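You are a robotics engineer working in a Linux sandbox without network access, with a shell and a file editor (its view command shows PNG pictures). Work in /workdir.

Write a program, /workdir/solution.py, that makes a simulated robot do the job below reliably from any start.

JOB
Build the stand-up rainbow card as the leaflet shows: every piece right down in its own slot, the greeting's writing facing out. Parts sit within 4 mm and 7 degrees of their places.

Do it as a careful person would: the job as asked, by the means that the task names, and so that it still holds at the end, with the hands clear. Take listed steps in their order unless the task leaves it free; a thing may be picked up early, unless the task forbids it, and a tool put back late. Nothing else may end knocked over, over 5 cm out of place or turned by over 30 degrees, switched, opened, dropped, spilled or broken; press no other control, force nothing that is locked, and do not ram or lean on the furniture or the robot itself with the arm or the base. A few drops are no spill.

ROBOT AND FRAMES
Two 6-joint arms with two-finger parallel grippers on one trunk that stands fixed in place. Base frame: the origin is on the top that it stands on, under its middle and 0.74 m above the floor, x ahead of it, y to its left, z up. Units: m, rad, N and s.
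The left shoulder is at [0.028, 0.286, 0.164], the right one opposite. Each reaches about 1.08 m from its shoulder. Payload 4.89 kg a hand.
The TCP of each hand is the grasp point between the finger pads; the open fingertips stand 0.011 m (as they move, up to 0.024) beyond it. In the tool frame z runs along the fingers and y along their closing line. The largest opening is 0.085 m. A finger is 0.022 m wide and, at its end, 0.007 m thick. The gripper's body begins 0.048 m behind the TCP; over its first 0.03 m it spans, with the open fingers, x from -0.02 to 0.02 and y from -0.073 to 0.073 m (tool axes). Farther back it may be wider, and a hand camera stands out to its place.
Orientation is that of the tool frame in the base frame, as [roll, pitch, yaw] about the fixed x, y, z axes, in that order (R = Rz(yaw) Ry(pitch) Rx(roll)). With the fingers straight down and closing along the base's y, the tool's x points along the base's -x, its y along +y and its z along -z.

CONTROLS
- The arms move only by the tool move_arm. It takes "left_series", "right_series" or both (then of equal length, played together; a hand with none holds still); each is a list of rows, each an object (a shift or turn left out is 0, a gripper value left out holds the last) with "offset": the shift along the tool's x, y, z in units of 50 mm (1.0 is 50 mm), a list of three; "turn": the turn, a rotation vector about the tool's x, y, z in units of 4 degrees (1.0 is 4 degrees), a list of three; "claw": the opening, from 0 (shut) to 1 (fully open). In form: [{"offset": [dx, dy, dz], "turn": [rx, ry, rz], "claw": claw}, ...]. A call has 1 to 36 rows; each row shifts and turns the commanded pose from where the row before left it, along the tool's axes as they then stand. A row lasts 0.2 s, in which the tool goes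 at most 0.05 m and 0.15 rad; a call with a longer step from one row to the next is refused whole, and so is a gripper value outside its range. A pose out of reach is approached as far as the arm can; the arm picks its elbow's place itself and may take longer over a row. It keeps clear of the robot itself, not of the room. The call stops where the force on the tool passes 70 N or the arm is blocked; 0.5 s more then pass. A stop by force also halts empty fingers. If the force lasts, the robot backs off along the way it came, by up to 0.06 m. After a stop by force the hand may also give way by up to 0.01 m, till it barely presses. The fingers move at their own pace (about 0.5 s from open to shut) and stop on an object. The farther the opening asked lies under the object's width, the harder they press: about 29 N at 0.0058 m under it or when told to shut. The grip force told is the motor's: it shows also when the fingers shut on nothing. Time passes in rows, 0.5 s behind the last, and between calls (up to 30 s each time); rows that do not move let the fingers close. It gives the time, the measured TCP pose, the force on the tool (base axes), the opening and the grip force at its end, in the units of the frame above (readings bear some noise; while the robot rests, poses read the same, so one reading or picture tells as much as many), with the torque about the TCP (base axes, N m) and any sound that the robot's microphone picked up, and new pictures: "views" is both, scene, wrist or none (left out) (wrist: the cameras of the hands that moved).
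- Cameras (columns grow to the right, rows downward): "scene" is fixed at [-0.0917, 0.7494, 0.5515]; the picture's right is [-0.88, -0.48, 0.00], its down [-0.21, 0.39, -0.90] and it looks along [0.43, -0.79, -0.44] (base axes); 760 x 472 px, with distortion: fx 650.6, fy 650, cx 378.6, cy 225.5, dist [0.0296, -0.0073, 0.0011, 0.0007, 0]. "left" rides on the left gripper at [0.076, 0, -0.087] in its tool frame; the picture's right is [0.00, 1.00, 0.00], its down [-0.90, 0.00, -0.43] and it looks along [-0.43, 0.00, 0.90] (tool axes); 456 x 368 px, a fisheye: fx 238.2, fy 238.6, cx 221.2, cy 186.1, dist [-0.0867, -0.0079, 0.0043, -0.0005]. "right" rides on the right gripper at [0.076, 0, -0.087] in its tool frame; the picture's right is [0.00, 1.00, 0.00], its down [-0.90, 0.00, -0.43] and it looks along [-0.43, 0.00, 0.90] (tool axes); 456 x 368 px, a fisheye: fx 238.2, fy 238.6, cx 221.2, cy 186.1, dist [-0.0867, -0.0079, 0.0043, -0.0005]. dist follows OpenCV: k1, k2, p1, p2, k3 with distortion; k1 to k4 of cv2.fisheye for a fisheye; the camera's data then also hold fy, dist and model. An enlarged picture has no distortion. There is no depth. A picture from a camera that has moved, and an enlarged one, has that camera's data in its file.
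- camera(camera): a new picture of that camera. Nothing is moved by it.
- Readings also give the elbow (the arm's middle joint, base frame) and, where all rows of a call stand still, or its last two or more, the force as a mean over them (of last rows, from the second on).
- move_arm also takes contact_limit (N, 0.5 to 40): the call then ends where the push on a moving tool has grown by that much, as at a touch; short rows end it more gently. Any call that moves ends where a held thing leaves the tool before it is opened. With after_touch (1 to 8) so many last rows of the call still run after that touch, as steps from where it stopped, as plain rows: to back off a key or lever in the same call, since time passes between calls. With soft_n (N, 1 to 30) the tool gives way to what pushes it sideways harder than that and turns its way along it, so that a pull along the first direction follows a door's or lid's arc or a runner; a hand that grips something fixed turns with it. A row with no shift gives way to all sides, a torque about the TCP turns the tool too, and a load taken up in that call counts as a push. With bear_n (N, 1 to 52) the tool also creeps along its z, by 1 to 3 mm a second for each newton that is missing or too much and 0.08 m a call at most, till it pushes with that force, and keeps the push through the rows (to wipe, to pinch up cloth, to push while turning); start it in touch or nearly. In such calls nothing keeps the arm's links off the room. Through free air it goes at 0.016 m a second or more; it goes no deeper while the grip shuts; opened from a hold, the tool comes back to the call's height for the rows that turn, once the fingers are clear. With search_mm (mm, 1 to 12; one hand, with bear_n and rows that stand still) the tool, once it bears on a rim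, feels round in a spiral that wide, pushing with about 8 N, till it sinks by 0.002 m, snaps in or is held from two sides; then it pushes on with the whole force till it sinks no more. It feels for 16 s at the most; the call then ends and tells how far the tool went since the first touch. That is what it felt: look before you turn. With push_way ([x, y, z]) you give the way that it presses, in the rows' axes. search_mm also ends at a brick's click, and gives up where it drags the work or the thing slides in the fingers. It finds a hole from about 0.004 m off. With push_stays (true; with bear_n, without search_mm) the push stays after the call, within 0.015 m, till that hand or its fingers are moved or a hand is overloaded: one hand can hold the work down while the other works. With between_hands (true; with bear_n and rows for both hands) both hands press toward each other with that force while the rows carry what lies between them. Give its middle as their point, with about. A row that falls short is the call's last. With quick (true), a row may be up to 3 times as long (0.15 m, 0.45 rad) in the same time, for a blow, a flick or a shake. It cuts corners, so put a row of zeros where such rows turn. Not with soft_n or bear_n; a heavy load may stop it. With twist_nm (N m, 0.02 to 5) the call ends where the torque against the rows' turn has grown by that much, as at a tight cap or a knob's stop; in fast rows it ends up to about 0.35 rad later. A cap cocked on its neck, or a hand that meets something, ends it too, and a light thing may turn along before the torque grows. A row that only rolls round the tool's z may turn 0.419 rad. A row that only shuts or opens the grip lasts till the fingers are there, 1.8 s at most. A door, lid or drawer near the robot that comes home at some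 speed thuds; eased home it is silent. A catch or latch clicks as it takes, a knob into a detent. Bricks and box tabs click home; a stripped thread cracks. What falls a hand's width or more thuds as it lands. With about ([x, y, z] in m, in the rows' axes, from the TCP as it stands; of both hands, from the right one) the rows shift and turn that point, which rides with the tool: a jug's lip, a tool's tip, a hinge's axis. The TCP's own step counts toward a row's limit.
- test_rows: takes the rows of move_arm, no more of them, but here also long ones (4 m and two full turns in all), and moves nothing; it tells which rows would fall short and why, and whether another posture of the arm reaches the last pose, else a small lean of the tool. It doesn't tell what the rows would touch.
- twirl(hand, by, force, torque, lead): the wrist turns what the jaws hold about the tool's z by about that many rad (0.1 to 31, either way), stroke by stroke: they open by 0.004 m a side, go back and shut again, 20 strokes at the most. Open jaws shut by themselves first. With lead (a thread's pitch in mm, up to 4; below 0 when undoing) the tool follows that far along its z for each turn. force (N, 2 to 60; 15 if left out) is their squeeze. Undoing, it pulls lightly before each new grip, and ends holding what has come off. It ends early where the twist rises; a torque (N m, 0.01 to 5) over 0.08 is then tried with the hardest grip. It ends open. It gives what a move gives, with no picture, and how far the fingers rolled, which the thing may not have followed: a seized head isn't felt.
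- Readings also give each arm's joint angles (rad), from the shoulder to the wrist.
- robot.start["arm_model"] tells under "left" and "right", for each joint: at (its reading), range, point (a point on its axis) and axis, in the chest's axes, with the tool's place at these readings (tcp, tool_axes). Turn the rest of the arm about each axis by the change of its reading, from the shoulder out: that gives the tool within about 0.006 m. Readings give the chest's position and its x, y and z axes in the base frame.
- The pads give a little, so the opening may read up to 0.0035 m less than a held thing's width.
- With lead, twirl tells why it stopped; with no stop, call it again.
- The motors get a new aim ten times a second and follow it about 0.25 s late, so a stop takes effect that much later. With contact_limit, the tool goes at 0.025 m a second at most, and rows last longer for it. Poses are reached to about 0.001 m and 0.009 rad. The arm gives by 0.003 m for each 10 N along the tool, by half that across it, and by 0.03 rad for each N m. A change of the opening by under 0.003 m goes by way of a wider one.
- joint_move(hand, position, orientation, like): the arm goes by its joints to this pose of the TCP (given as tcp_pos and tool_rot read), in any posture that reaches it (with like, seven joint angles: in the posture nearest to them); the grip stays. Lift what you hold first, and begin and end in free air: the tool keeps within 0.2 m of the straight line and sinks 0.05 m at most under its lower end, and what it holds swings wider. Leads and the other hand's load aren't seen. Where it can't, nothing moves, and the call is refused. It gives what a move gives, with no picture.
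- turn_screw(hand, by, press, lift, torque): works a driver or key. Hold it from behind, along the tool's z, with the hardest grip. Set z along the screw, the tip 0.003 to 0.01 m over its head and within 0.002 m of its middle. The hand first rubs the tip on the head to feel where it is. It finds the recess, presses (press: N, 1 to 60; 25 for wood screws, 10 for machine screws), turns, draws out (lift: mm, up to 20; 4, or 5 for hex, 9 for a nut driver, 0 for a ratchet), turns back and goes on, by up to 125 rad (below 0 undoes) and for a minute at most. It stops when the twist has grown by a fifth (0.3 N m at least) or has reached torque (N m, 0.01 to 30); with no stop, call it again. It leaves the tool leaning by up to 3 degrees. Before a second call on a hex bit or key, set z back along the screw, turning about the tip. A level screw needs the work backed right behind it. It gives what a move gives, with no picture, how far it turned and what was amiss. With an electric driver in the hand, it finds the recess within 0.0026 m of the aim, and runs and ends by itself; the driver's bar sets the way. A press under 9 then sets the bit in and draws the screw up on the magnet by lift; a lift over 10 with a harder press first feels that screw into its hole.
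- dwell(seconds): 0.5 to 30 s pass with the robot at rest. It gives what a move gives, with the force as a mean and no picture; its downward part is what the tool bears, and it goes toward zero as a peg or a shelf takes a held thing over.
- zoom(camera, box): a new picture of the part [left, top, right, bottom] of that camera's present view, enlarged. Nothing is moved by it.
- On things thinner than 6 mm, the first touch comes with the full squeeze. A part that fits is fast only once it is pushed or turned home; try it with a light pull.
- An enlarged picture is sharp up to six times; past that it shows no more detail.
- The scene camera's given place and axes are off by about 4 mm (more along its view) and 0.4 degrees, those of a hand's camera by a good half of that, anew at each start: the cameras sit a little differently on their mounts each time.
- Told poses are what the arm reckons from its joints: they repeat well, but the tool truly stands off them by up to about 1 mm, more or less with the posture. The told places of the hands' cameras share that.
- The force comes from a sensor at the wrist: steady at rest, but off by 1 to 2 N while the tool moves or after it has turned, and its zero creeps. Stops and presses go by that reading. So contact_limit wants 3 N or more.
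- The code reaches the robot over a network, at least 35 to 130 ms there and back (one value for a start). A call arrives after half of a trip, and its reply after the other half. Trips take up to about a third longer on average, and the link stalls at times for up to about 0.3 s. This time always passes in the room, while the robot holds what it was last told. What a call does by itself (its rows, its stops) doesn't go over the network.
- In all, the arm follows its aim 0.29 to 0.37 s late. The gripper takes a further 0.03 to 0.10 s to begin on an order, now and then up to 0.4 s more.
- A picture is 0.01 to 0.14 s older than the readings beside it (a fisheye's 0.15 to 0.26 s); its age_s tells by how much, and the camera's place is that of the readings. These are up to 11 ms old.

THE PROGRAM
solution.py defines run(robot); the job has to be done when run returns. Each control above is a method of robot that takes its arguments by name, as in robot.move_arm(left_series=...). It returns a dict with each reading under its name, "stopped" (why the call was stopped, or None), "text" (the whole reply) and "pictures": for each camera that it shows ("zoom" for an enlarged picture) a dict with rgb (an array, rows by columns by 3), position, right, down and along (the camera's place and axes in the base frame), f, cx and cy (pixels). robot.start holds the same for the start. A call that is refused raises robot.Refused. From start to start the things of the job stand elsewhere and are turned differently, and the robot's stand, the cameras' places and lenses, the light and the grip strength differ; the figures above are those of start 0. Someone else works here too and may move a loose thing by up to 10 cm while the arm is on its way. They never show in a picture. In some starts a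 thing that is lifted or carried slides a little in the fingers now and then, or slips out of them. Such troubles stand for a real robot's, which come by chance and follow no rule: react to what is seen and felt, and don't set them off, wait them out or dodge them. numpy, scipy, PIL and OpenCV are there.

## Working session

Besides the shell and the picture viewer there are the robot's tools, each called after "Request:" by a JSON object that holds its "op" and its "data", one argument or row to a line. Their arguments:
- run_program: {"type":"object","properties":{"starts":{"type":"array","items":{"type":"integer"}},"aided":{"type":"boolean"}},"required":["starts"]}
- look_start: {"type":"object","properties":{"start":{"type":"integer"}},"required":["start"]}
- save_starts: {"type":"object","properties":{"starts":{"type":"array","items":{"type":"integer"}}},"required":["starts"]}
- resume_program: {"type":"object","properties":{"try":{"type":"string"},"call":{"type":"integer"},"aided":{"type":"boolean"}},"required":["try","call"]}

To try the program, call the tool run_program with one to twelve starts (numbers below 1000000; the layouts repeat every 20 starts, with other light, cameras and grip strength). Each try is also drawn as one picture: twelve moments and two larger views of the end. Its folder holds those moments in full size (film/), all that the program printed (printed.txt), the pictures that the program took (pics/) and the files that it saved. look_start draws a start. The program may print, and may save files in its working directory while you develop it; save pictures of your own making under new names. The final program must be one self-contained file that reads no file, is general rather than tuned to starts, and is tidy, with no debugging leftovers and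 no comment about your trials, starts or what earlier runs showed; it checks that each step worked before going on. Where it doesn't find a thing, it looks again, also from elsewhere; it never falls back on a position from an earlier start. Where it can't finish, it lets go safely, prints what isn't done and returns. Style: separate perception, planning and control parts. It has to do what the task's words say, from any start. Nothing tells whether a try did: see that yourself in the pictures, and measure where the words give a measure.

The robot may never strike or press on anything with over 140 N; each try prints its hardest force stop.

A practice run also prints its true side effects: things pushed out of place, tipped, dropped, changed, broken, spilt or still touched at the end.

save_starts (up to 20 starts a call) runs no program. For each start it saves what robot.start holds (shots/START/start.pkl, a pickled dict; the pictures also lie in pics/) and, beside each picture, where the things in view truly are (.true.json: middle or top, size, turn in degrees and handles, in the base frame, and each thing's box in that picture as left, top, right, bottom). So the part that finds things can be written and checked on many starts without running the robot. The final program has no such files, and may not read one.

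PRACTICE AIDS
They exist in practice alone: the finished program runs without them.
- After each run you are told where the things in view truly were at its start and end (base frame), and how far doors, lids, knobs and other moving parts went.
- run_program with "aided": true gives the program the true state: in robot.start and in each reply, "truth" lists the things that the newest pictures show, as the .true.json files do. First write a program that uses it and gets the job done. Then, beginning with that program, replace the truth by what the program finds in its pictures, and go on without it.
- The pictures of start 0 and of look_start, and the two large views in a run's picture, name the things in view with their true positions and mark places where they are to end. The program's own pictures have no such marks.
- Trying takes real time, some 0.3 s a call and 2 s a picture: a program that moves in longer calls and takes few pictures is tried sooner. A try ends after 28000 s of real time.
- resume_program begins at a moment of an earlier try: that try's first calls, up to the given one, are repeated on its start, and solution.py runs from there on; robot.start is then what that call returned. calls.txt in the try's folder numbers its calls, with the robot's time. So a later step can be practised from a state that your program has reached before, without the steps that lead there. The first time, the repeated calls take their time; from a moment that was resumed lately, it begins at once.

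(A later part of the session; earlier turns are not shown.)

View /workdir/dev/m.png

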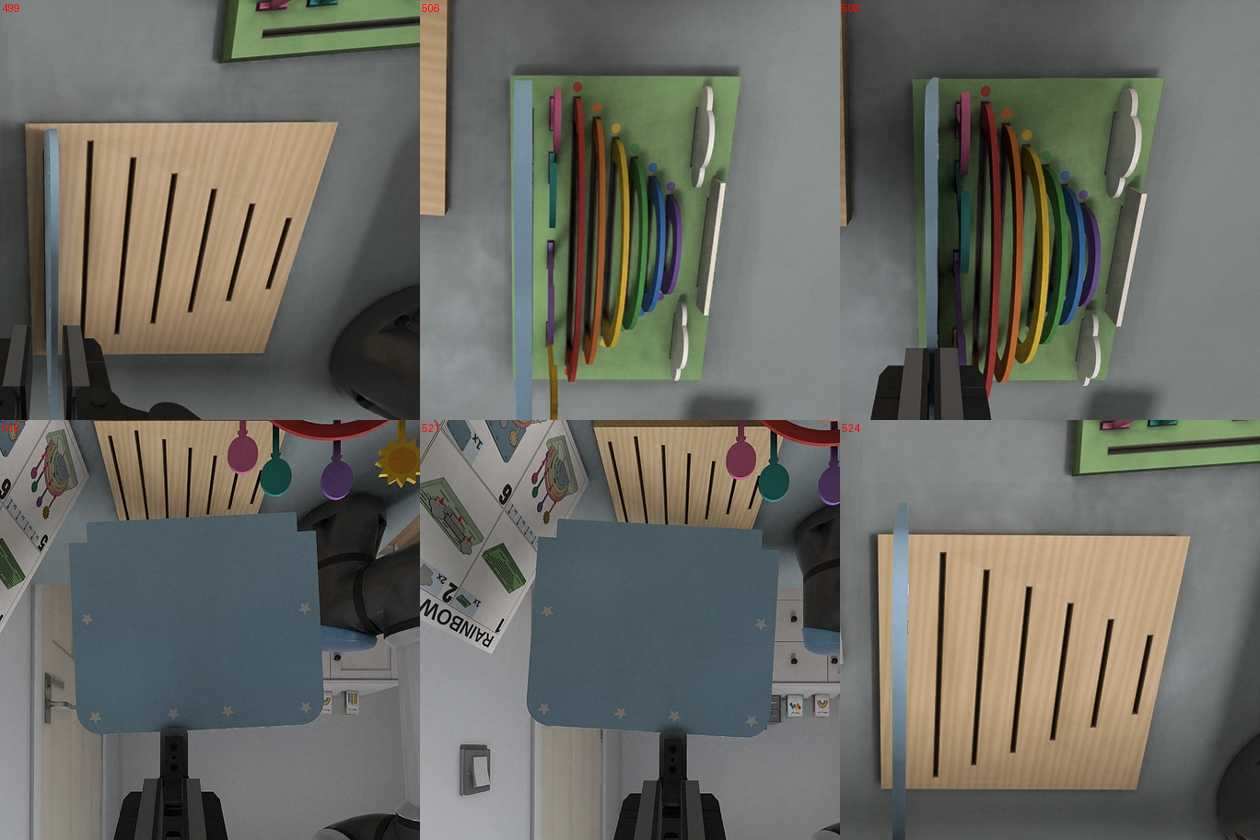

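```bash
cd /workdir && ./mk.sh && cat src/b_see.py
```

```text
# ======================================================================================
# Perception
# ======================================================================================

NOMINAL_MOUNT = pose((0.076, 0, -0.0875), (0, -25.5 * DEG, 0)) @ pose(turn=(0, 0, 90 * DEG))
FINGERTIP = 24 * MM
UNSEEN = 0.35


def fingertip(gap):
    """How far the fingertips stand beyond the TCP; they swing back on their links as they open."""
    return FINGERTIP - 57 * MM + np.sqrt((57.2 * MM) ** 2 - (gap / 2 - 5 * MM) ** 2)


def gripper_prisms(gap):
    """The hand in its tool frame, as rows of (x from, x to, z from, z to, half y at each z)."""
    g = gap / 2 / MM
    return MM * np.array([(-11, 11, 12, 24, g + 6.5, g + 6.5),
                          (-11, 11, -19, 12, g + 12.5, g + 12.5),
                          (-11, 11, -59, -19, 62 + g / 2, g + 28),
                          (-11, 11, -92, -59, 48, 64 + g / 2),
                          (-20, 20, -78, -19, 24, g + 15),
                          (-58, 38, -150, -78, 40, 40),
                          (38, 98, -128, -78, 22, 22)])


def finger_solids(tool, gap):
    return [[apply(tool, [(x0, -y, z), (x1, -y, z), (x1, y, z), (x0, y, z)]) for y, z in ((y0, z0), (y1, z1))]
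            for x0, x1, z0, z1, y0, y1 in gripper_prisms(gap)[:3]]


class View:
    """A hand camera's picture and pose, with the state of that hand.

    `white` is the colour that this camera gives to grey.
    """

    def __init__(self, picture, frame, white, tool, gap, load=None):
        self.pose, self.tool, self.gap = frame, tool, gap
        self.held = [load[0].faces(tool @ load[1])] if load else []
        self.rgb = picture["rgb"].astype(np.float32) / np.float32(white)
        self.focal = np.array([picture["f"], picture.get("fy", picture["f"])])
        self.centre = np.array([picture["cx"], picture["cy"]]) - 0.5
        self.fisheye = picture["dist"] if picture.get("model") == "fisheye" else None

    @property
    def eye(self):
        return self.pose[:3, 3]

    def pixel_size(self, frame):
        return np.linalg.norm(self.eye - frame[:3, 3]) / self.focal[0]

    def evened(self):
        """The picture with its dark parts brightened, so that edges count alike in light and shade."""
        return 16 * np.sqrt(self.rgb + 4)

    def project(self, points):
        local = (points - self.eye) @ self.pose[:3, :3]
        if self.fisheye is None:
            scale = 1 / np.maximum(local[..., 2], 1e-3)
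        else:
            radius = np.hypot(local[..., 0], local[..., 1]) + 1e-9
            angle = np.arctan2(radius, local[..., 2])
            scale = angle * np.polyval([*self.fisheye[::-1], 1], angle ** 2) / radius
        return self.centre + self.focal * local[..., :2] * scale[..., None]

    def silhouette(self, solids):
        """Where one of these solids is, each given by two end faces."""
        mask = np.zeros(self.rgb.shape[:2], np.uint8)
        for faces in solids:
            first, second = (np.clip(self.project(face), -2e4, 2e4).round().astype(np.int32) for face in faces)
            sides = np.stack([first, np.roll(first, 1, 0), np.roll(second, 1, 0), second], axis=1)
            for polygon in (first, second, *sides):
                cv2.fillPoly(mask, [polygon], 1)
        return mask

    def covered_by(self, solids, margin=1):
        """Where the hand or one of these solids is."""
        return grown(self.silhouette([*solids, *finger_solids(self.tool, self.gap)]), margin)

    def without(self, solids):
        """The picture with NaN on the hand and on these solids."""
        return np.where(self.covered_by(solids)[..., None], np.float32("nan"), self.rgb)


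def grown(mask, pixels):
    return cv2.dilate(mask, np.ones((2 * pixels + 1,) * 2, np.uint8)) > 0


def sample(image, pixels):
    """The image at a 2D array of pixel positions; NaN outside it."""
    return cv2.remap(image, pixels.astype(np.float32), None, cv2.INTER_LINEAR,
                     borderMode=cv2.BORDER_CONSTANT, borderValue=(np.nan,) * 3)


def hue(rgb):
    """Colour without its brightness."""
    return rgb / (np.sum(rgb, axis=-1, keepdims=True) + 1e-6)


def likeness(rgb, colour):
    """About 1 where the hue is that of this colour, 0 where it is grey or another."""
    wanted, seen = hue(colour) - 1 / 3, hue(rgb + 5) - 1 / 3
    share = seen @ wanted / (wanted @ wanted)
    return np.clip(2 * share - 0.4, 0, 1) * np.clip(5 * (unit(seen) @ unit(wanted)) - 3.3, 0, 1)


def ground_grid(centre, reach, spacing, height):
    steps = np.arange(-reach, reach + spacing / 2, spacing)
    x, y = np.meshgrid(centre[0] + steps, centre[1] + steps)
    return np.dstack([x, y, np.full_like(x, height)])


def table_white(view):
    """The camera's colour cast, from the commonest hue on the table top under it."""
    hues = hue(sample(cv2.blur(view.rgb, (5, 5)), view.project(ground_grid((0.25, 0), 0.25, 0.01, 0))))
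    hues = hues[np.isfinite(hues).all(axis=-1)]
    near = cdist(hues, hues) < 0.015
    return 3 * hues[near[np.argmax(near.sum(axis=1))]].mean(axis=0)


def search_board(view, board, centre, reach, known=()):
    """The places where a board's shape fits a top view best, each as rough poses four ways round."""
    spacing, border = 2.5 * MM, 15 * MM
    radius = np.linalg.norm(board.size / 2 + border)
    grid = ground_grid(centre, reach + radius, spacing, BOARD_HEIGHT)
    seen = sample(view.without(other.faces(other.pose) for other in known), view.project(grid))
    top_view = np.nan_to_num(likeness(seen, board.colour), nan=0.2).astype(np.float32)
    patch = ground_grid((0, 0), round(radius / spacing) * spacing, spacing, 0)
    yaws = np.arange(0, 180, 2) * DEG
    scores = []
    for yaw in yaws:
        beyond = (np.abs(apply(pose(turn=(0, 0, -yaw)), patch)[..., :2]) - board.size / 2).max(axis=-1)
        inside = (beyond < 0) * (0.3 + (beyond > -border))
        outside = (beyond > 0) & (beyond < border)
        template = inside / inside.sum() - outside / outside.sum()
        scores.append(cv2.matchTemplate(top_view, template.astype(np.float32), cv2.TM_CCORR))
    scores = np.array(scores)
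    middles = grid[len(patch) // 2:, len(patch) // 2:][:scores.shape[1], :scores.shape[2]]
    for _ in range(2):
        if scores.max() < 0.25:
            return
        _, row, column = np.unravel_index(scores.argmax(), scores.shape)
        near = np.linalg.norm(middles - middles[row, column], axis=-1) < 0.09
        local, guesses = scores[:, near], []
        for _ in range(2):
            k, place = np.unravel_index(local.argmax(), local.shape)
            guesses += [pose(middles[near][place], (0, 0, yaws[k] - turn)) for turn in (0, np.pi)]
            local[np.cos(2 * (yaws - yaws[k])) > 0] = -1
        yield guesses
        scores[:, near] = 0


def board_edges(board, eye):
    """Points, tangents and normals (away from its colour) of a board's edges that this eye can see."""
    def rectangle(middle, size):
        for axis, sign in itertools.product((0, 1), (1, -1)):
            normal, along = sign * np.eye(3)[axis], np.eye(3)[1 - axis]
            half = size[1 - axis] / 2 - 1.5 * MM
            stations = np.linspace(-half, half, max(3, int(half / (2 * MM))))
            yield middle + normal * size[axis] / 2 + np.outer(stations, along), along, normal

    edges = [(points, along, -normal) for slot in board.slots
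             for points, along, normal in rectangle((slot.x, slot.y, 0), (slot.length, board.slot_width))]
    for points, along, normal in rectangle((0, 0, 0), board.size):
        side_width = (eye - points[0]) @ normal * BOARD_HEIGHT / (eye[2] + BOARD_HEIGHT)
        if not 0.8 * MM < side_width < 6 * MM:  # the two edges of a narrow side can't be told apart
            edges.append((points - (0, 0, BOARD_HEIGHT * (side_width > 0)), along, normal))
    return np.hstack([np.broadcast_arrays(*edge) for edge in edges])


def across_edges(view, points, tangents, normals):
    """The pixels of edge points, and there the unit directions across the edges."""
    pixels = view.project(points)
    across = unit(view.project(points + 1e-4 * tangents) - pixels)[:, ::-1] * (1, -1)
    outward = np.sum((view.project(points + 1e-4 * normals) - pixels) * across, axis=1)
    return pixels, across * np.sign(outward)[:, None]


def peaks(strength, steps):
    """For each row, where its greatest value lies and how great it is; 0 if it lies at an end."""
    best = np.nan_to_num(strength[:, 1:-1]).argmax(axis=1) + 1
    before, peak, after = (strength[np.arange(len(best)), best + k] for k in (-1, 0, 1))
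    found = (peak >= before) & (peak >= after)
    shift = (before - after) / (2 * np.minimum(before - 2 * peak + after, -1e-9))
    return steps[best] + np.where(found, shift, 0) * (steps[1] - steps[0]), np.where(found, peak, 0)


def edge_strength(slope):
    """A one-channel image has to fall outward at an edge; a colour image may change in any way."""
    return -slope if slope.ndim == 2 else np.linalg.norm(slope, axis=2)


def search_edges(view, edges, frames, axes, step, image, masked):
    """Which of the frames, shifted up to 12 steps along two of its axes, puts the edges on the image's."""
    points, tangents, normals = edges[:, ::edges.shape[1] // 150 + 1]
    scale = step / view.pixel_size(frames[0])
    blurred = cv2.GaussianBlur(image, (0, 0), 0.8 * scale)
    blurred[np.isnan(masked[..., 0])] = np.nan
    shifts = step * np.array(list(itertools.product(range(-12, 13), repeat=2))) @ np.eye(3)[list(axes)]
    best, best_score = frames[0], -np.inf
    for frame in frames:
        placed, turn = apply(frame, points), frame[:3, :3].T
        across = across_edges(view, placed, tangents @ turn, normals @ turn)[1] * scale / 2
        pixels = view.project(placed + (shifts @ turn)[:, None])
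        slope = sample(blurred, pixels + across) - sample(blurred, pixels - across)
        scores = np.nansum(np.tanh(edge_strength(slope) / 12), axis=1)
        if scores.max() > best_score:
            best, best_score = frame @ pose(shifts[scores.argmax()]), scores.max()
    return best


def fit_edges(view, edges, frame, spans, image, masked, prior, tolerance=0.6):
    """Moves a frame until its edges lie on those of the image, searched within shrinking spans.

    Returns the frame, which edge points are visible, and which agree within that share of the last span.
    """
    points, tangents, normals = edges
    for span in spans:
        turn = frame[:3, :3].T
        pixels, across = across_edges(view, apply(frame, points), tangents @ turn, normals @ turn)
        steps = np.arange(-span - 1.5, span + 1.6, 0.5)
        lines = pixels[:, None] + steps[:, None] * across[:, None]
        slope = ndimage.gaussian_filter1d(sample(image, lines), 2.0, axis=1, order=1, mode="nearest")
        offset, strength = peaks(edge_strength(slope)[:, 2:-2], steps[2:-2])
        visible = np.isfinite(sample(masked[..., 0], lines)[:, np.abs(steps) < 2.1]).all(axis=1)
        used = visible & (strength > 0.7)
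        agree = np.zeros(len(points), bool)
        if used.sum() < 12:
            break
        found = (pixels + offset[:, None] * across)[used]

        def errors(moved):
            return np.sum((view.project(apply(moved, points[used])) - found) * across[used], axis=1)

        def residuals(change):
            moved = frame @ pose(change[:3], change[3:])
            error = errors(moved) / (span / 4)
            return np.r_[np.sign(error) * np.sqrt(np.log1p(error ** 2)), prior(moved)]

        change = least_squares(residuals, np.zeros(6), x_scale=1e-3, max_nfev=20).x
        frame = frame @ pose(change[:3], change[3:])
        agree[used] = np.abs(errors(frame)) < tolerance * span
    return frame, visible, agree


def held_near(guess, centre, spreads):
    """A prior for fit_edges: shifts (mm) and turns (mrad) about a point of the frame stay this small."""
    return lambda frame: twist(pose(-centre) @ inv(guess) @ frame @ pose(centre)) / (MM * np.array(spreads))


def behind_pieces(view, board, frame, pieces):
    """The picture with NaN where the hand and the pieces hide the board, if it has this pose."""
    standing = [piece.faces(piece.slot.seat(frame if piece.slot.board is board else None))
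                for piece in pieces
                if piece.slot and (piece.slot.board is board or piece.slot.board.pose is not None)]
    return view.without(standing + view.held)


def fit_board(view, board, guess, pieces, slack=1.0):
    """Refines a board's pose on its edges. Returns it with the share of the edges that agree."""
    def prior(frame):
        level = np.r_[(frame[2, 3] - BOARD_HEIGHT) / (0.4 * MM), frame[:2, 2] / 0.0006]
        return np.r_[level / slack, twist(inv(guess) @ frame) / np.repeat((0.01, 0.1), 3)]

    masked = behind_pieces(view, board, guess, pieces)
    edges = board_edges(board, apply(inv(guess), view.eye))
    pixel = view.pixel_size(guess)
    spans = np.maximum((4, 3, 2, 1.5), np.array([5, 2.5, 1.5, 1]) * MM / pixel)
    frame, visible, agree = fit_edges(view, edges, guess, spans, view.rgb @ board.tint, masked, prior, 0.85)
    ends = edges[2][:, 0] != 0
    return frame, min((agree[ends].sum() + 2) / (visible[ends].sum() + 2),
                      agree[~ends].sum() / max(visible[~ends].sum(), 50))


def fit_edge_on(view, piece, frame):
    """Corrects the plane of a held piece, which the camera of its own hand sees as a narrow strip."""
    eye = apply(inv(frame), view.eye)
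    edges = piece.silhouette(eye, 1.5 * MM)
    sight_lines = (edges[0] - eye) * (1, 0, 1)
    distance = np.linalg.norm(sight_lines, axis=1)
    covers = cdist(unit(sight_lines), unit(sight_lines)) * distance < MM
    shown = ~(covers & (distance < distance[:, None] - 5 * MM)).any(axis=1)
    pinch = apply(inv(frame) @ view.tool, (0, 0, FINGERTIP - 8 * MM))
    prior = held_near(frame, pinch, (0.01, 0.15, 0.01, 2, 0.01, 2))
    return fit_edges(view, edges[:, shown], frame, (2.5, 1.5), view.evened(), view.without([]), prior)[0]


def fit_fingers(view, tool):
    """Where the other hand's shut fingers appear, seen from their flat side."""
    side = np.sign(apply(inv(tool), view.eye)[1])
    flanks = [(MM * np.array([11 * x, 8 * side, z]), (0, 0, 1), (x, 0, 0)) for x in (-1, 1) for z in range(-10, 19)]
    spans = np.maximum(1.5, np.array([3, 1.5, 1]) * MM / view.pixel_size(tool))
    prior = held_near(tool, np.zeros(3), (2, 0.01, 0.01, 0.01, 0.5, 0.01))
    frame, _, agree = fit_edges(view, np.array(flanks).swapaxes(0, 1), tool, spans,
                                -view.evened().max(axis=2), view.without([]), prior)
    return frame if agree.mean() > 0.4 else tool


def fit_face_on(view, piece, tool, hold):
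    """How a piece sits in the other hand, which shows its face. Returns that and the fit's support."""
    tool = fit_fingers(view, tool)
    guess = tool @ hold
    image, masked = view.evened(), view.without(finger_solids(tool, THICKNESS))
    edges = piece.silhouette(apply(inv(guess), view.eye), 2 * MM)
    pinch = apply(inv(hold), (0, 0, FINGERTIP - 8 * MM))
    turned = [guess @ turned_about(pinch, (0, angle, 0)) for angle in np.arange(-15, 15.1, 0.5) * DEG]
    frame = search_edges(view, edges, turned, (0, 2), MM, image, masked)
    spans = np.maximum(1.5, np.array([2.5, 1.5, 1]) * MM / view.pixel_size(guess))
    prior = held_near(frame, pinch, (5, 0.3, 5, 0.3, 50, 0.3))
    frame, visible, agree = fit_edges(view, edges, frame, spans, image, masked, prior)
    change = twist(pose(-pinch) @ inv(guess) @ frame @ pose(pinch))
    slide = pose(change[:3] * (1, 0, 1)) @ turned_about(pinch, change[3:] * (0, 1, 0))
    return hold @ slide, agree.sum() / max(visible.sum(), len(agree) / 2)


def upper_rim(view, image, piece, frame):
    """The image's values along the visible part of a piece's upper rim, if the piece has this pose."""
    points, normals = piece.rim(2 * MM)
    eye = apply(inv(frame), view.eye)
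    shown = (np.sum(unit(eye - points) * normals, axis=1) > 0.3) & (points[:, 2] > piece.height * 0.6)
    values = sample(image, view.project(apply(frame, points))[None])[0]
    return values[shown & np.isfinite(values.reshape(len(points), -1)).all(axis=1)]


def piece_support(view, piece, frame):
    """The share of a piece's upper rim that shows its colour, if the piece has this pose."""
    colours = upper_rim(view, view.without([]), piece, frame)
    wanted = hue(piece.colour)
    tolerance = 0.04 + 0.45 * np.linalg.norm(wanted - 1 / 3)
    return np.sum(np.linalg.norm(hue(colours) - wanted, axis=1) < tolerance) / max(len(colours), 4)


def locate_board(view, board, pieces, guesses, slack=1.0):
    """The best fit of a board from rough poses; None unless it and its pieces are plainly seen."""
    best, best_score = None, 0.0
    for guess in guesses:
        turned = [guess @ pose(turn=(0, 0, angle)) for angle in np.arange(-6, 7, 1.5) * DEG]
        frame = search_edges(view, board_edges(board, apply(inv(guess), view.eye)), turned, (0, 1), 2.2 * MM,
                             view.rgb @ board.tint, behind_pieces(view, board, guess, pieces))
        frame, _ = fit_board(view, board, frame, pieces, slack)
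        frame, support = fit_board(view, board, frame, pieces, slack)
        shown = np.mean([piece_support(view, piece, piece.slot.seat(frame))
                         for piece in pieces if piece.slot and piece.slot.board is board] or [1])
        if support > 0.72 and shown > 0.2 and support + shown > best_score:
            best, best_score = frame, support + shown
    return best


def locate_leaflet(views, racks):
    """A frame on the leaflet's lower edge, which is the plainest pale edge on the table behind the racks."""
    behind = np.mean([apply(rack.pose, (0, rack.size[1] / 2, -BOARD_HEIGHT)) for rack in racks], axis=0)
    sides = [[(x, y, 0) for y in np.linspace(-0.12, 0.12, 40)] for x in (-3 * MM, 3 * MM)]

    def contrast(frame):
        paleness = [sample(view.rgb, view.project(apply(frame, sides))).min(axis=-1) for view in views]
        return np.nansum(np.tanh(10 * np.diff(np.log1p(paleness), axis=1)))

    return max((pose(behind + (x * MM, 0, 0), (0, 0, yaw * DEG)) for x in range(4, 90, 2) for yaw in range(-8, 9)),
               key=contrast)


def ink_share(view, frame):
    """How much of the banner's face toward the camera is covered with dark writing; None if it is hidden."""
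    y = np.copysign(THICKNESS / 2, apply(inv(frame), view.eye)[1])
    x, z = np.meshgrid(np.linspace(-36, 36, 150) * MM, np.linspace(21, 33, 25) * MM)
    shade = sample(view.without([]), view.project(apply(frame, np.dstack([x, np.full_like(x, y), z])))).sum(axis=-1)
    shade = shade[np.isfinite(shade)]
    return np.mean(shade < 0.72 * np.percentile(shade, 75)) if len(shade) > x.size / 2 else None


def colour_map(view, piece, kit):
    """For each pixel, from 0 to 1, how much it looks like this loose piece."""
    rgb = cv2.GaussianBlur(view.rgb, (0, 0), 0.7) + 2
    wanted = hue(piece.colour)

    def distinct(colour):
        return np.linalg.norm(hue(colour) - wanted) > 0.07

    rivals = filter(distinct, [np.ones(3)] + [thing.colour for thing in kit.boards + kit.pieces])
    own, *others = (np.linalg.norm(hue(rgb) - hue(colour), axis=-1) for colour in (piece.colour, *rivals))
    nearest = np.min(others, axis=0)
    likely = np.clip(0.5 + 2 * (nearest - own) / (nearest + own), 0, 1)
    if not distinct(np.ones(3)):
        paleness = np.clip(rgb.min(axis=-1), 1, 255)
        window = 2 * int(min(0.07 * view.focal[0] / view.eye[2], 100)) + 1
        likely *= np.clip(5 * (paleness / cv2.medianBlur(paleness.astype(np.uint8), window) - 1.15), 0, 1)
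    standing = kit.standing()
    hidden = view.covered_by(other.faces(other.pose) for other in standing)
    likely[hidden] = np.maximum(likely[hidden], UNSEEN)
    likely[view.covered_by((other.faces(other.pose) for other in standing if not distinct(other.colour)), 3)] = UNSEEN
    return likely.astype(np.float32)


def colour_patches(view, piece, kit):
    """The middles and areas of the patches that have a piece's colour, on the table before the leaflet."""
    spacing, far_end = 2 * MM, kit.leaflet[0, 3]
    grid = ground_grid(piece.last_known[:2, 3], 0.45, spacing, BOARD_HEIGHT)
    shown = sample(colour_map(view, piece, kit), view.project(grid)) > 0.55
    shown &= (grid[..., 0] > -0.03) & (grid[..., 0] < far_end)
    labels, count = ndimage.label(ndimage.binary_dilation(shown, iterations=4))
    areas = ndimage.sum_labels(shown, labels, range(1, count + 1)) * spacing ** 2
    patches = [(grid[shown & (labels == k + 1)].mean(axis=0), areas[k]) for k in np.flatnonzero(areas > 5e-5)]
    return [(middle, area) for middle, area in patches if middle[0] < far_end - 25 * MM]


def overlap(views, maps, piece, frame):
    """How well, from 0 to 1, a piece with this pose and the patches of its colour there cover each other."""
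    both = either = 0
    for view, image in zip(views, maps):
        shape = view.silhouette([piece.faces(frame)])
        near = grown(shape, int(15 * MM / view.pixel_size(frame))) & (image != np.float32(UNSEEN))
        both += np.minimum(shape, image)[near].sum()
        either += np.maximum(shape, image)[near].sum()
    return both / max(either, 100)


def locate_loose(views, piece, kit, centre):
    """The pose of a lost piece near this point, in one of its slots or not; None if it isn't there."""
    maps = [colour_map(view, piece, kit) for view in views]
    frame = fit_loose(views, maps, piece, centre)
    score = overlap(views, maps, piece, frame)
    for seat in (piece.home.seat(), piece.goal.seat()):
        rims = [upper_rim(view, image, piece, seat) for view, image in zip(views, maps)]
        rim_shown = sum(len(rim) > 8 and rim.mean() > 0.7 for rim in rims) > 1
        if rim_shown and score < max(0.6, overlap(views, maps, piece, seat) + 0.15):
            return seat
    return frame if score > 0.5 else None


def fit_loose(views, maps, piece, centre):
    """The likeliest pose of a piece that lies or leans anyhow near this point.

    Random poses are scored by the piece's colour just inside and outside its outline in all views,
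    and the best of them are improved in ever smaller steps.
    """
    rng = np.random.default_rng(0)
    rim, normals = piece.rim((piece.height + piece.half_width) / 16)

    def seen(images, points):
        return np.array([np.nan_to_num(sample(image, view.project(points)), nan=UNSEEN)
                         for view, image in zip(views, images)])

    def scores(turns, shifts, blur):
        images = [cv2.GaussianBlur(image, (0, 0), blur / view.pixel_size(pose(centre)))
                  for view, image in zip(views, maps)]
        points = np.vstack([rim - 1.2 * MM * normals, rim + (0.2 * MM + 2 * blur) * normals]) - middle
        placed = points @ turns.as_matrix().swapaxes(1, 2) + shifts[:, None]
        inside, outside = seen(images, placed).reshape(len(views), len(shifts), 2, -1).mean(axis=(0, 3)).T
        return inside - outside - 20 * np.maximum(-placed[:, :len(rim), 2].min(axis=1), 0)

    cells = np.vstack([ground_grid(centre, 0.12, 3 * MM, z) for z in np.arange(2, 150, 6) * MM])
    evidence = seen(maps, cells).prod(axis=0) + 1e-6
    cells, middle, count = cells[evidence > 0.5 * evidence.max()], rim.mean(axis=0), 30000
    tilts = rng.normal(90, np.resize((10, 60), count))
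    turns = Rotation.from_euler("yxz", np.c_[rng.uniform(0, 360, count), tilts, rng.uniform(0, 360, count)], True)
    shifts = rng.choice(cells, count) - turns.apply(rng.choice(piece.points, count) - middle)
    score = scores(turns, shifts, 5 * MM)
    for step, kept in zip(np.geomspace(6, 0.2, 24) * MM, np.geomspace(200, 3, 24).astype(int)):
        parents = np.repeat(np.argsort(-score)[:kept], 60)
        change = rng.normal(0, step, (len(parents), 6)) * np.tile(np.linspace(0, 1.5, 60), kept)[:, None]
        turns = Rotation.from_rotvec(change[:, 3:] * (2, 2, 1) / rim.std(axis=0).max()) * turns[parents]
        shifts = shifts[parents] + change[:, :3] * (1, 1, 2)
        score = scores(turns, shifts, max(0.7 * step, 0.5 * MM))
        best = score.reshape(kept, 60).argmax(axis=1) + 60 * np.arange(kept)
        turns, shifts, score = turns[best], shifts[best], score[best]
    best = score.argmax()
    return pose(shifts[best], turns[best].as_rotvec()) @ pose(-middle)


def solve_mount(tools, sightings):
    """The camera's pose on the tool, from tool poses and one board's poses in the camera's frame."""
    first = tools[0] @ NOMINAL_MOUNT @ sightings[0]
    noise = MM * np.array([0.15, 0.15, 0.2, 1.5, 1.5, 0.7])
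    tolerance = MM * np.array([3, 3, 3, 4, 4, 4])

    def unpack(x):
        return NOMINAL_MOUNT @ pose(x[:3], x[3:6]), first @ pose(x[6:9], x[9:])

    def residuals(x):
        mount, board = unpack(x)
        errors = [twist(inv(board) @ tool @ mount @ seen) / noise for tool, seen in zip(tools, sightings)]
        level = np.r_[(board[2, 3] - BOARD_HEIGHT) / (0.6 * MM), board[:2, 2] / 0.002]
        return np.r_[np.ravel(errors), level, x[:6] / tolerance]

    result = least_squares(residuals, np.zeros(12), x_scale=1e-3)
    return unpack(result.x)[0], np.abs(result.fun).max()
```

Request:
{"op": "run_program", "data": {
  "starts": [3322,2321,4323,215],
  "aided": true
}}

```text
start 3322: the program ran to its end; ended at 843 s after 481 calls; force stops 0; side effects: none; picture: runs/028_start3322/film.png
truly, at the start (base frame, m): slotted card base middle [0.212, 0.085, 0.01], turned 4.0 degrees; greeting banner middle [0.263, -0.202, 0.024], turned -91.0 degrees; paper cloud middle [0.316, -0.156, 0.03], turned -91.0 degrees; paper cloud middle [0.315, -0.25, 0.03], turned -91.0 degrees; purple rainbow arch middle [0.238, 0.31, 0.034], turned -90.0 degrees; blue rainbow arch middle [0.272, 0.31, 0.04], turned -90.0 degrees; green rainbow arch middle [0.306, 0.31, 0.046], turned -90.0 degrees; yellow rainbow arch middle [0.34, 0.31, 0.052], turned -90.0 degrees; orange rainbow arch middle [0.374, 0.31, 0.058], turned -90.0 degrees; red rainbow arch middle [0.408, 0.31, 0.064], turned -90.0 degrees; pink paper balloon middle [0.372, -0.161, 0.071], turned -91.0 degrees; teal paper balloon middle [0.37, -0.245, 0.083], turned -91.0 degrees; purple paper balloon middle [0.43, -0.244, 0.086], turned -91.0 degrees; paper sun middle [0.431, -0.164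, 0.083], turned -91.0 degrees; sky panel middle [0.441, 0.31, 0.09], turned -90.0 degrees; wide drying rack middle [0.34, 0.31, 0.01], turned -90.0 degrees
truly, at the end (base frame, m): slotted card base middle [0.214, 0.085, 0.01], turned 4.0 degrees; greeting banner middle [0.218, 0.022, 0.024], turned 4.0 degrees; paper cloud middle [0.149, 0.031, 0.03], turned 4.0 degrees; paper cloud middle [0.286, 0.041, 0.03], turned 4.0 degrees; purple rainbow arch middle [0.217, 0.05, 0.034], turned 4.0 degrees; blue rainbow arch middle [0.216, 0.063, 0.04], turned 4.0 degrees; green rainbow arch middle [0.215, 0.076, 0.046], turned 4.0 degrees; yellow rainbow arch middle [0.214, 0.088, 0.052], turned 4.0 degrees; orange rainbow arch middle [0.213, 0.101, 0.058], turned 4.0 degrees; red rainbow arch middle [0.212, 0.115, 0.064], turned 4.0 degrees; pink paper balloon middle [0.294, 0.136, 0.071], turned 4.0 degrees; teal paper balloon middle [0.261, 0.133, 0.083], turned 4.0 degrees; purple paper balloon middle [0.203, 0.129, 0.086], turned 4.0 degrees; paper sun middle [0.143, 0.126, 0.083], turned 4.0 degrees; sky panel middle [0.21, 0.145, 0.09], turned 4.0 degrees; wide drying rack middle [0.34, 0.31, 0.01], turned -90.0 degrees
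The card is built.

start 2321: the program ran to its end; ended at 793 s after 433 calls; force stops 0; side effects: none; picture: runs/028_start2321/film.png
truly, at the start (base frame, m): slotted card base middle [0.308, 0.114, 0.01], turned 80.0 degrees; greeting banner middle [0.21, -0.144, 0.024], turned -91.0 degrees; paper cloud middle [0.263, -0.098, 0.03], turned -91.0 degrees; paper cloud middle [0.261, -0.192, 0.03], turned -91.0 degrees; purple rainbow arch middle [0.193, 0.387, 0.034], turned -80.0 degrees; blue rainbow arch middle [0.226, 0.393, 0.04], turned -80.0 degrees; green rainbow arch middle [0.26, 0.398, 0.046], turned -80.0 degrees; yellow rainbow arch middle [0.293, 0.404, 0.052], turned -80.0 degrees; orange rainbow arch middle [0.327, 0.41, 0.058], turned -80.0 degrees; red rainbow arch middle [0.36, 0.416, 0.064], turned -80.0 degrees; pink paper balloon middle [0.319, -0.104, 0.071], turned -91.0 degrees; teal paper balloon middle [0.316, -0.188, 0.083], turned -91.0 degrees; purple paper balloon middle [0.376, -0.187, 0.086], turned -91.0 degrees; paper sun middle [0.378, -0.107, 0.083], turned -91.0 degrees; sky panel middle [0.393, 0.421, 0.09], turned -80.0 degrees; rainbow card leaflet middle [0.546, 0.123, 0.133], turned -89.0 degrees
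truly, at the end (base frame, m): slotted card base middle [0.312, 0.113, 0.01], turned 79.0 degrees; greeting banner middle [0.373, 0.101, 0.024], turned 79.0 degrees; paper cloud middle [0.347, 0.036, 0.03], turned 79.0 degrees; paper cloud middle [0.373, 0.172, 0.03], turned 79.0 degrees; purple rainbow arch middle [0.346, 0.106, 0.034], turned 79.0 degrees; blue rainbow arch middle [0.333, 0.109, 0.04], turned 79.0 degrees; green rainbow arch middle [0.32, 0.111, 0.046], turned 79.0 degrees; yellow rainbow arch middle [0.308, 0.114, 0.052], turned 79.0 degrees; orange rainbow arch middle [0.295, 0.116, 0.058], turned 79.0 degrees; red rainbow arch middle [0.282, 0.119, 0.064], turned 79.0 degrees; pink paper balloon middle [0.283, 0.203, 0.071], turned 79.0 degrees; teal paper balloon middle [0.275, 0.171, 0.083], turned 79.0 degrees; purple paper balloon middle [0.266, 0.114, 0.086], turned 79.0 degrees; paper sun middle [0.253, 0.055, 0.083], turned 79.0 degrees; sky panel middle [0.253, 0.125, 0.09], turned 79.0 degrees; rainbow card leaflet middle [0.546, 0.123, 0.133], turned -89.0 degrees
The card is built.

start 4323: the program ran to its end; ended at 1021 s after 566 calls; force stops 0; side effects: none; picture: runs/028_start4323/film.png
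truly, at the start (base frame, m): slotted card base middle [0.195, 0.027, 0.01], turned 72.0 degrees; greeting banner middle [0.206, -0.204, 0.024], turned -93.0 degrees; paper cloud middle [0.261, -0.16, 0.03], turned -93.0 degrees; paper cloud middle [0.256, -0.253, 0.03], turned -93.0 degrees; purple rainbow arch middle [0.188, 0.335, 0.034], turned -95.0 degrees; blue rainbow arch middle [0.222, 0.332, 0.04], turned -95.0 degrees; green rainbow arch middle [0.256, 0.329, 0.046], turned -95.0 degrees; yellow rainbow arch middle [0.29, 0.326, 0.052], turned -95.0 degrees; orange rainbow arch middle [0.324, 0.323, 0.058], turned -95.0 degrees; red rainbow arch middle [0.358, 0.32, 0.064], turned -95.0 degrees; pink paper balloon middle [0.317, -0.167, 0.071], turned -93.0 degrees; teal paper balloon middle [0.311, -0.251, 0.083], turned -93.0 degrees; purple paper balloon middle [0.371, -0.253, 0.086], turned -93.0 degrees; paper sun middle [0.376, -0.173, 0.083], turned -93.0 degrees; sky panel middle [0.39, 0.317, 0.09], turned -95.0 degrees; rainbow card leaflet middle [0.54, 0.074, 0.133], turned -89.0 degrees
truly, at the end (base frame, m): slotted card base middle [0.201, 0.026, 0.01], turned 73.0 degrees; greeting banner middle [0.261, 0.007, 0.024], turned 73.0 degrees; paper cloud middle [0.227, -0.055, 0.03], turned 73.0 degrees; paper cloud middle [0.268, 0.077, 0.03], turned 73.0 degrees; purple rainbow arch middle [0.234, 0.015, 0.034], turned 73.0 degrees; blue rainbow arch middle [0.222, 0.019, 0.04], turned 73.0 degrees; green rainbow arch middle [0.209, 0.023, 0.046], turned 73.0 degrees; yellow rainbow arch middle [0.198, 0.027, 0.052], turned 73.0 degrees; orange rainbow arch middle [0.184, 0.031, 0.058], turned 73.0 degrees; red rainbow arch middle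 [0.172, 0.035, 0.064], turned 73.0 degrees; pink paper balloon middle [0.183, 0.119, 0.071], turned 73.0 degrees; teal paper balloon middle [0.173, 0.087, 0.083], turned 73.0 degrees; purple paper balloon middle [0.154, 0.032, 0.086], turned 73.0 degrees; paper sun middle [0.136, -0.025, 0.083], turned 73.0 degrees; sky panel middle [0.144, 0.044, 0.09], turned 73.0 degrees; wide drying rack middle [0.29, 0.326, 0.01], turned -95.0 degrees
The left cloud: it slipped out of the fingers.
The left cloud: the fingers did not close on it.
The left cloud: it slipped out of the fingers.
The green arch: it slipped out of the fingers.
The card is built.

start 215: the program ran to its end; ended at 750 s after 450 calls; force stops 0; side effects: none; picture: runs/028_start215/film.png
truly, at the start (base frame, m): slotted card base middle [0.148, 0.212, 0.01], turned -136.0 degrees; greeting banner middle [0.255, -0.045, 0.024], turned -90.0 degrees; paper cloud middle [0.307, 0.002, 0.03], turned -90.0 degrees; paper cloud middle [0.307, -0.092, 0.03], turned -90.0 degrees; purple rainbow arch middle [0.238, 0.46, 0.034], turned -90.0 degrees; blue rainbow arch middle [0.272, 0.46, 0.04], turned -90.0 degrees; green rainbow arch middle [0.306, 0.46, 0.046], turned -90.0 degrees; yellow rainbow arch middle [0.34, 0.46, 0.052], turned -90.0 degrees; orange rainbow arch middle [0.374, 0.46, 0.058], turned -90.0 degrees; red rainbow arch middle [0.408, 0.46, 0.064], turned -90.0 degrees; pink paper balloon middle [0.364, -0.003, 0.071], turned -90.0 degrees; teal paper balloon middle [0.363, -0.087, 0.083], turned -90.0 degrees; purple paper balloon middle [0.422, -0.085, 0.086], turned -90.0 degrees; paper sun middle [0.422, -0.005, 0.083], turned -90.0 degrees; sky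 panel middle [0.441, 0.46, 0.09], turned -90.0 degrees; rainbow card leaflet middle [0.584, 0.191, 0.133], turned -88.0 degrees
truly, at the end (base frame, m): slotted card base middle [0.147, 0.214, 0.01], turned -135.0 degrees; greeting banner middle [0.102, 0.258, 0.024], turned -135.0 degrees; paper cloud middle [0.161, 0.297, 0.03], turned -135.0 degrees; paper cloud middle [0.063, 0.2, 0.03], turned -135.0 degrees; purple rainbow arch middle [0.122, 0.238, 0.034], turned -135.0 degrees; blue rainbow arch middle [0.131, 0.229, 0.04], turned -135.0 degrees; green rainbow arch middle [0.141, 0.22, 0.046], turned -135.0 degrees; yellow rainbow arch middle [0.149, 0.211, 0.052], turned -135.0 degrees; orange rainbow arch middle [0.159, 0.202, 0.058], turned -135.0 degrees; red rainbow arch middle [0.169, 0.192, 0.064], turned -135.0 degrees; pink paper balloon middle [0.12, 0.123, 0.071], turned -135.0 degrees; teal paper balloon middle [0.143, 0.147, 0.083], turned -135.0 degrees; purple paper balloon middle [0.184, 0.188, 0.086], turned -135.0 degrees; paper sun middle [0.227, 0.23, 0.083], turned -135.0 degrees; sky panel middle [0.189, 0.171, 0.09], turned -135.0 degrees; rainbow card leaflet middle [0.584, 0.191, 0.133], turned -88.0 degrees
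The orange arch: it was not felt to be right down.
The card is built.
```

```bash
cd /workdir; for d in 028_start3322 028_start2321 028_start4323 028_start215; do echo == $d; grep -E "face_on|> place|^\[.*! " runs/$d/trace.txt | grep -B1 -E "face_on|! " | grep -v '^--' | sed -E 's/ [0-9.]+\]/]/; s/  +/ /g' | cut -c1-100 | head -24; done; echo; cat runs/0{19,20,21,22,23,24}_*/trace.txt | grep -h "  face_on" | sed -E 's/.*face_on//; s/  +/ /g' | tr -d '[]' | awk '{printf "%.0f,%.0f,%.0f ", $1,$3,$5}' | head -c 2500
```

```text
== 028_start3322
[250] > place left card base
[270] face_on [ 4.9 0. -8.02 -0. -97.27 0. ] 0.8924050632911392
[289] face_on [ 5.7 0. -9.72 0. -84.03 -0. ] 0.9113924050632911
[332] > place right card base
[344] face_on [ 0.25 0. -7.42 -0. -1.76 -0. ] 0.9701492537313433
[449] > place left card base
[462] face_on [ 7.77 -0. -6.57 -0. -53.32 -0. ] 0.9147727272727273
== 028_start2321
[70] > place right card base
[83] face_on [ -1.02 -0. -10.35 0. 26.3 -0. ] 0.65
== 028_start4323
[74] > place right card base
[76] ! place Trouble('it slipped out of the fingers')
[98] ! pick Trouble('the fingers did not close on it')
[128] ! hand_over Trouble('it slipped out of the fingers')
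[166] face_on [-0.02 -0. -1.12 0. 3.66 0. ] 0.8
[271] > place left card base
[275] ! place Trouble('it slipped out of the fingers')
[315] face_on [-0.91 -0. 1.75 -0. 7.98 -0. ] 0.9950980392156863
[534] > place left card base
[546] face_on [ 6.85 -0. -6.17 -0. -51.93 0. ] 0.9204545454545454
== 028_start215
[46] > place right card base
[68] face_on [-0.12 0. 0.56 0. -3.82 0. ] 0.9826086956521739
[220] > place left card base
[243] face_on [-0.95 -0. 0.49 0. 2.11 0. ] 0.9872881355932204
[270] > place left card base
[288] ! press_down Trouble('it was not felt to be right down')
[288] ! let_go Trouble('it was not felt to be right down')
[288] ! place Trouble('it was not felt to be right down')

4,-4,-27 6,-6,-40 0,-8,-9 2,-4,-56 4,-1,-100 4,-1,-60 -2,-4,88 4,-7,-78 0,-14,-7 1,-1,-3 0,-8,0 3,-7,-73 0,2,-16 1,1,-5 -1,-9,2 0,-12,-1 -1,-6,5 -0,-6,2 5,-1,-53 -1,0,12 -0,-8,-1 -2,0,2 -1,1,1 1,-1,1 -2,-0,13 -2,-4,18 1,-4,-2 -0,0,0 0,0,-0 0,-2,-1 -0,0,1 -0,-0,-2 0,-0,-1 0,0,-0 -0,-1,1 0,1,-1 -0,-2,2 0,0,-2 -0,0,2 0,-0,-1 -1,-3,6 -1,-0,-2 -0,0,0 0,0,-1 0,-0,-1 -0,0,2 0,-0,-1 -0,0,-0 0,-0,-1 0,0,0 3,-3,-21 0,-0,0 -1,1,2 1,-2,8 2,0,17 -0,1,-5 1,0,1 -0,0,1 -0,-0,-0 -0,-0,0 0,0,-0 -0,1,2 0,-0,-1 -0,0,2 0,0,-1 0,-0,-0 1,2,0 0,3,-58 12,-4,-178 -8,-6,111 -1,-3,-2 -1,-2,1 3,-5,-64 -4,-1,26 1,-5,-5 -1,-2,-11 -3,-0,-16 -1,2,-6 -1,1,26 0,1,-7 1,1,6 1,-2,0 -1,-1,-6 -2,2,-7 1,0,4 -2,3,30 -0,-1,14 -0,-0,-2 -0,-0,2 0,-0,3 -0,0,-1 -3,-1,56 1,-2,4 0,-0,-6 1,0,-20 0,-1,-8 -1,0,17 0,0,4 -5,-2,75 -3,-2,57 1,0,-1 0,-6,-2 3,-17,-96 7,-9,-124 5,-7,-95 1,-11,-9 2,-14,-43 5,-5,-37 -0,-12,-1 6,-1,-69 2,-5,-63 4,-6,-82 -0,-13,-1 1,-9,-7 5,-5,-31 8,-6,-52 1,2,7 0,-0,-6 0,-0,3 6,-6,-42 0,-0,-5 0,0,3 -0,-1,-3 -1,1,-4 1,0,-4 1,-2,-6 1,-1,5 0,-0,4 1,-0,-3 0,0,-2 2,-13,-55 -0,0,-2 0,0,9 -12,-8,114 1,-1,-3 -2,-1,1 0,1,0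 2,-0,-3 
```

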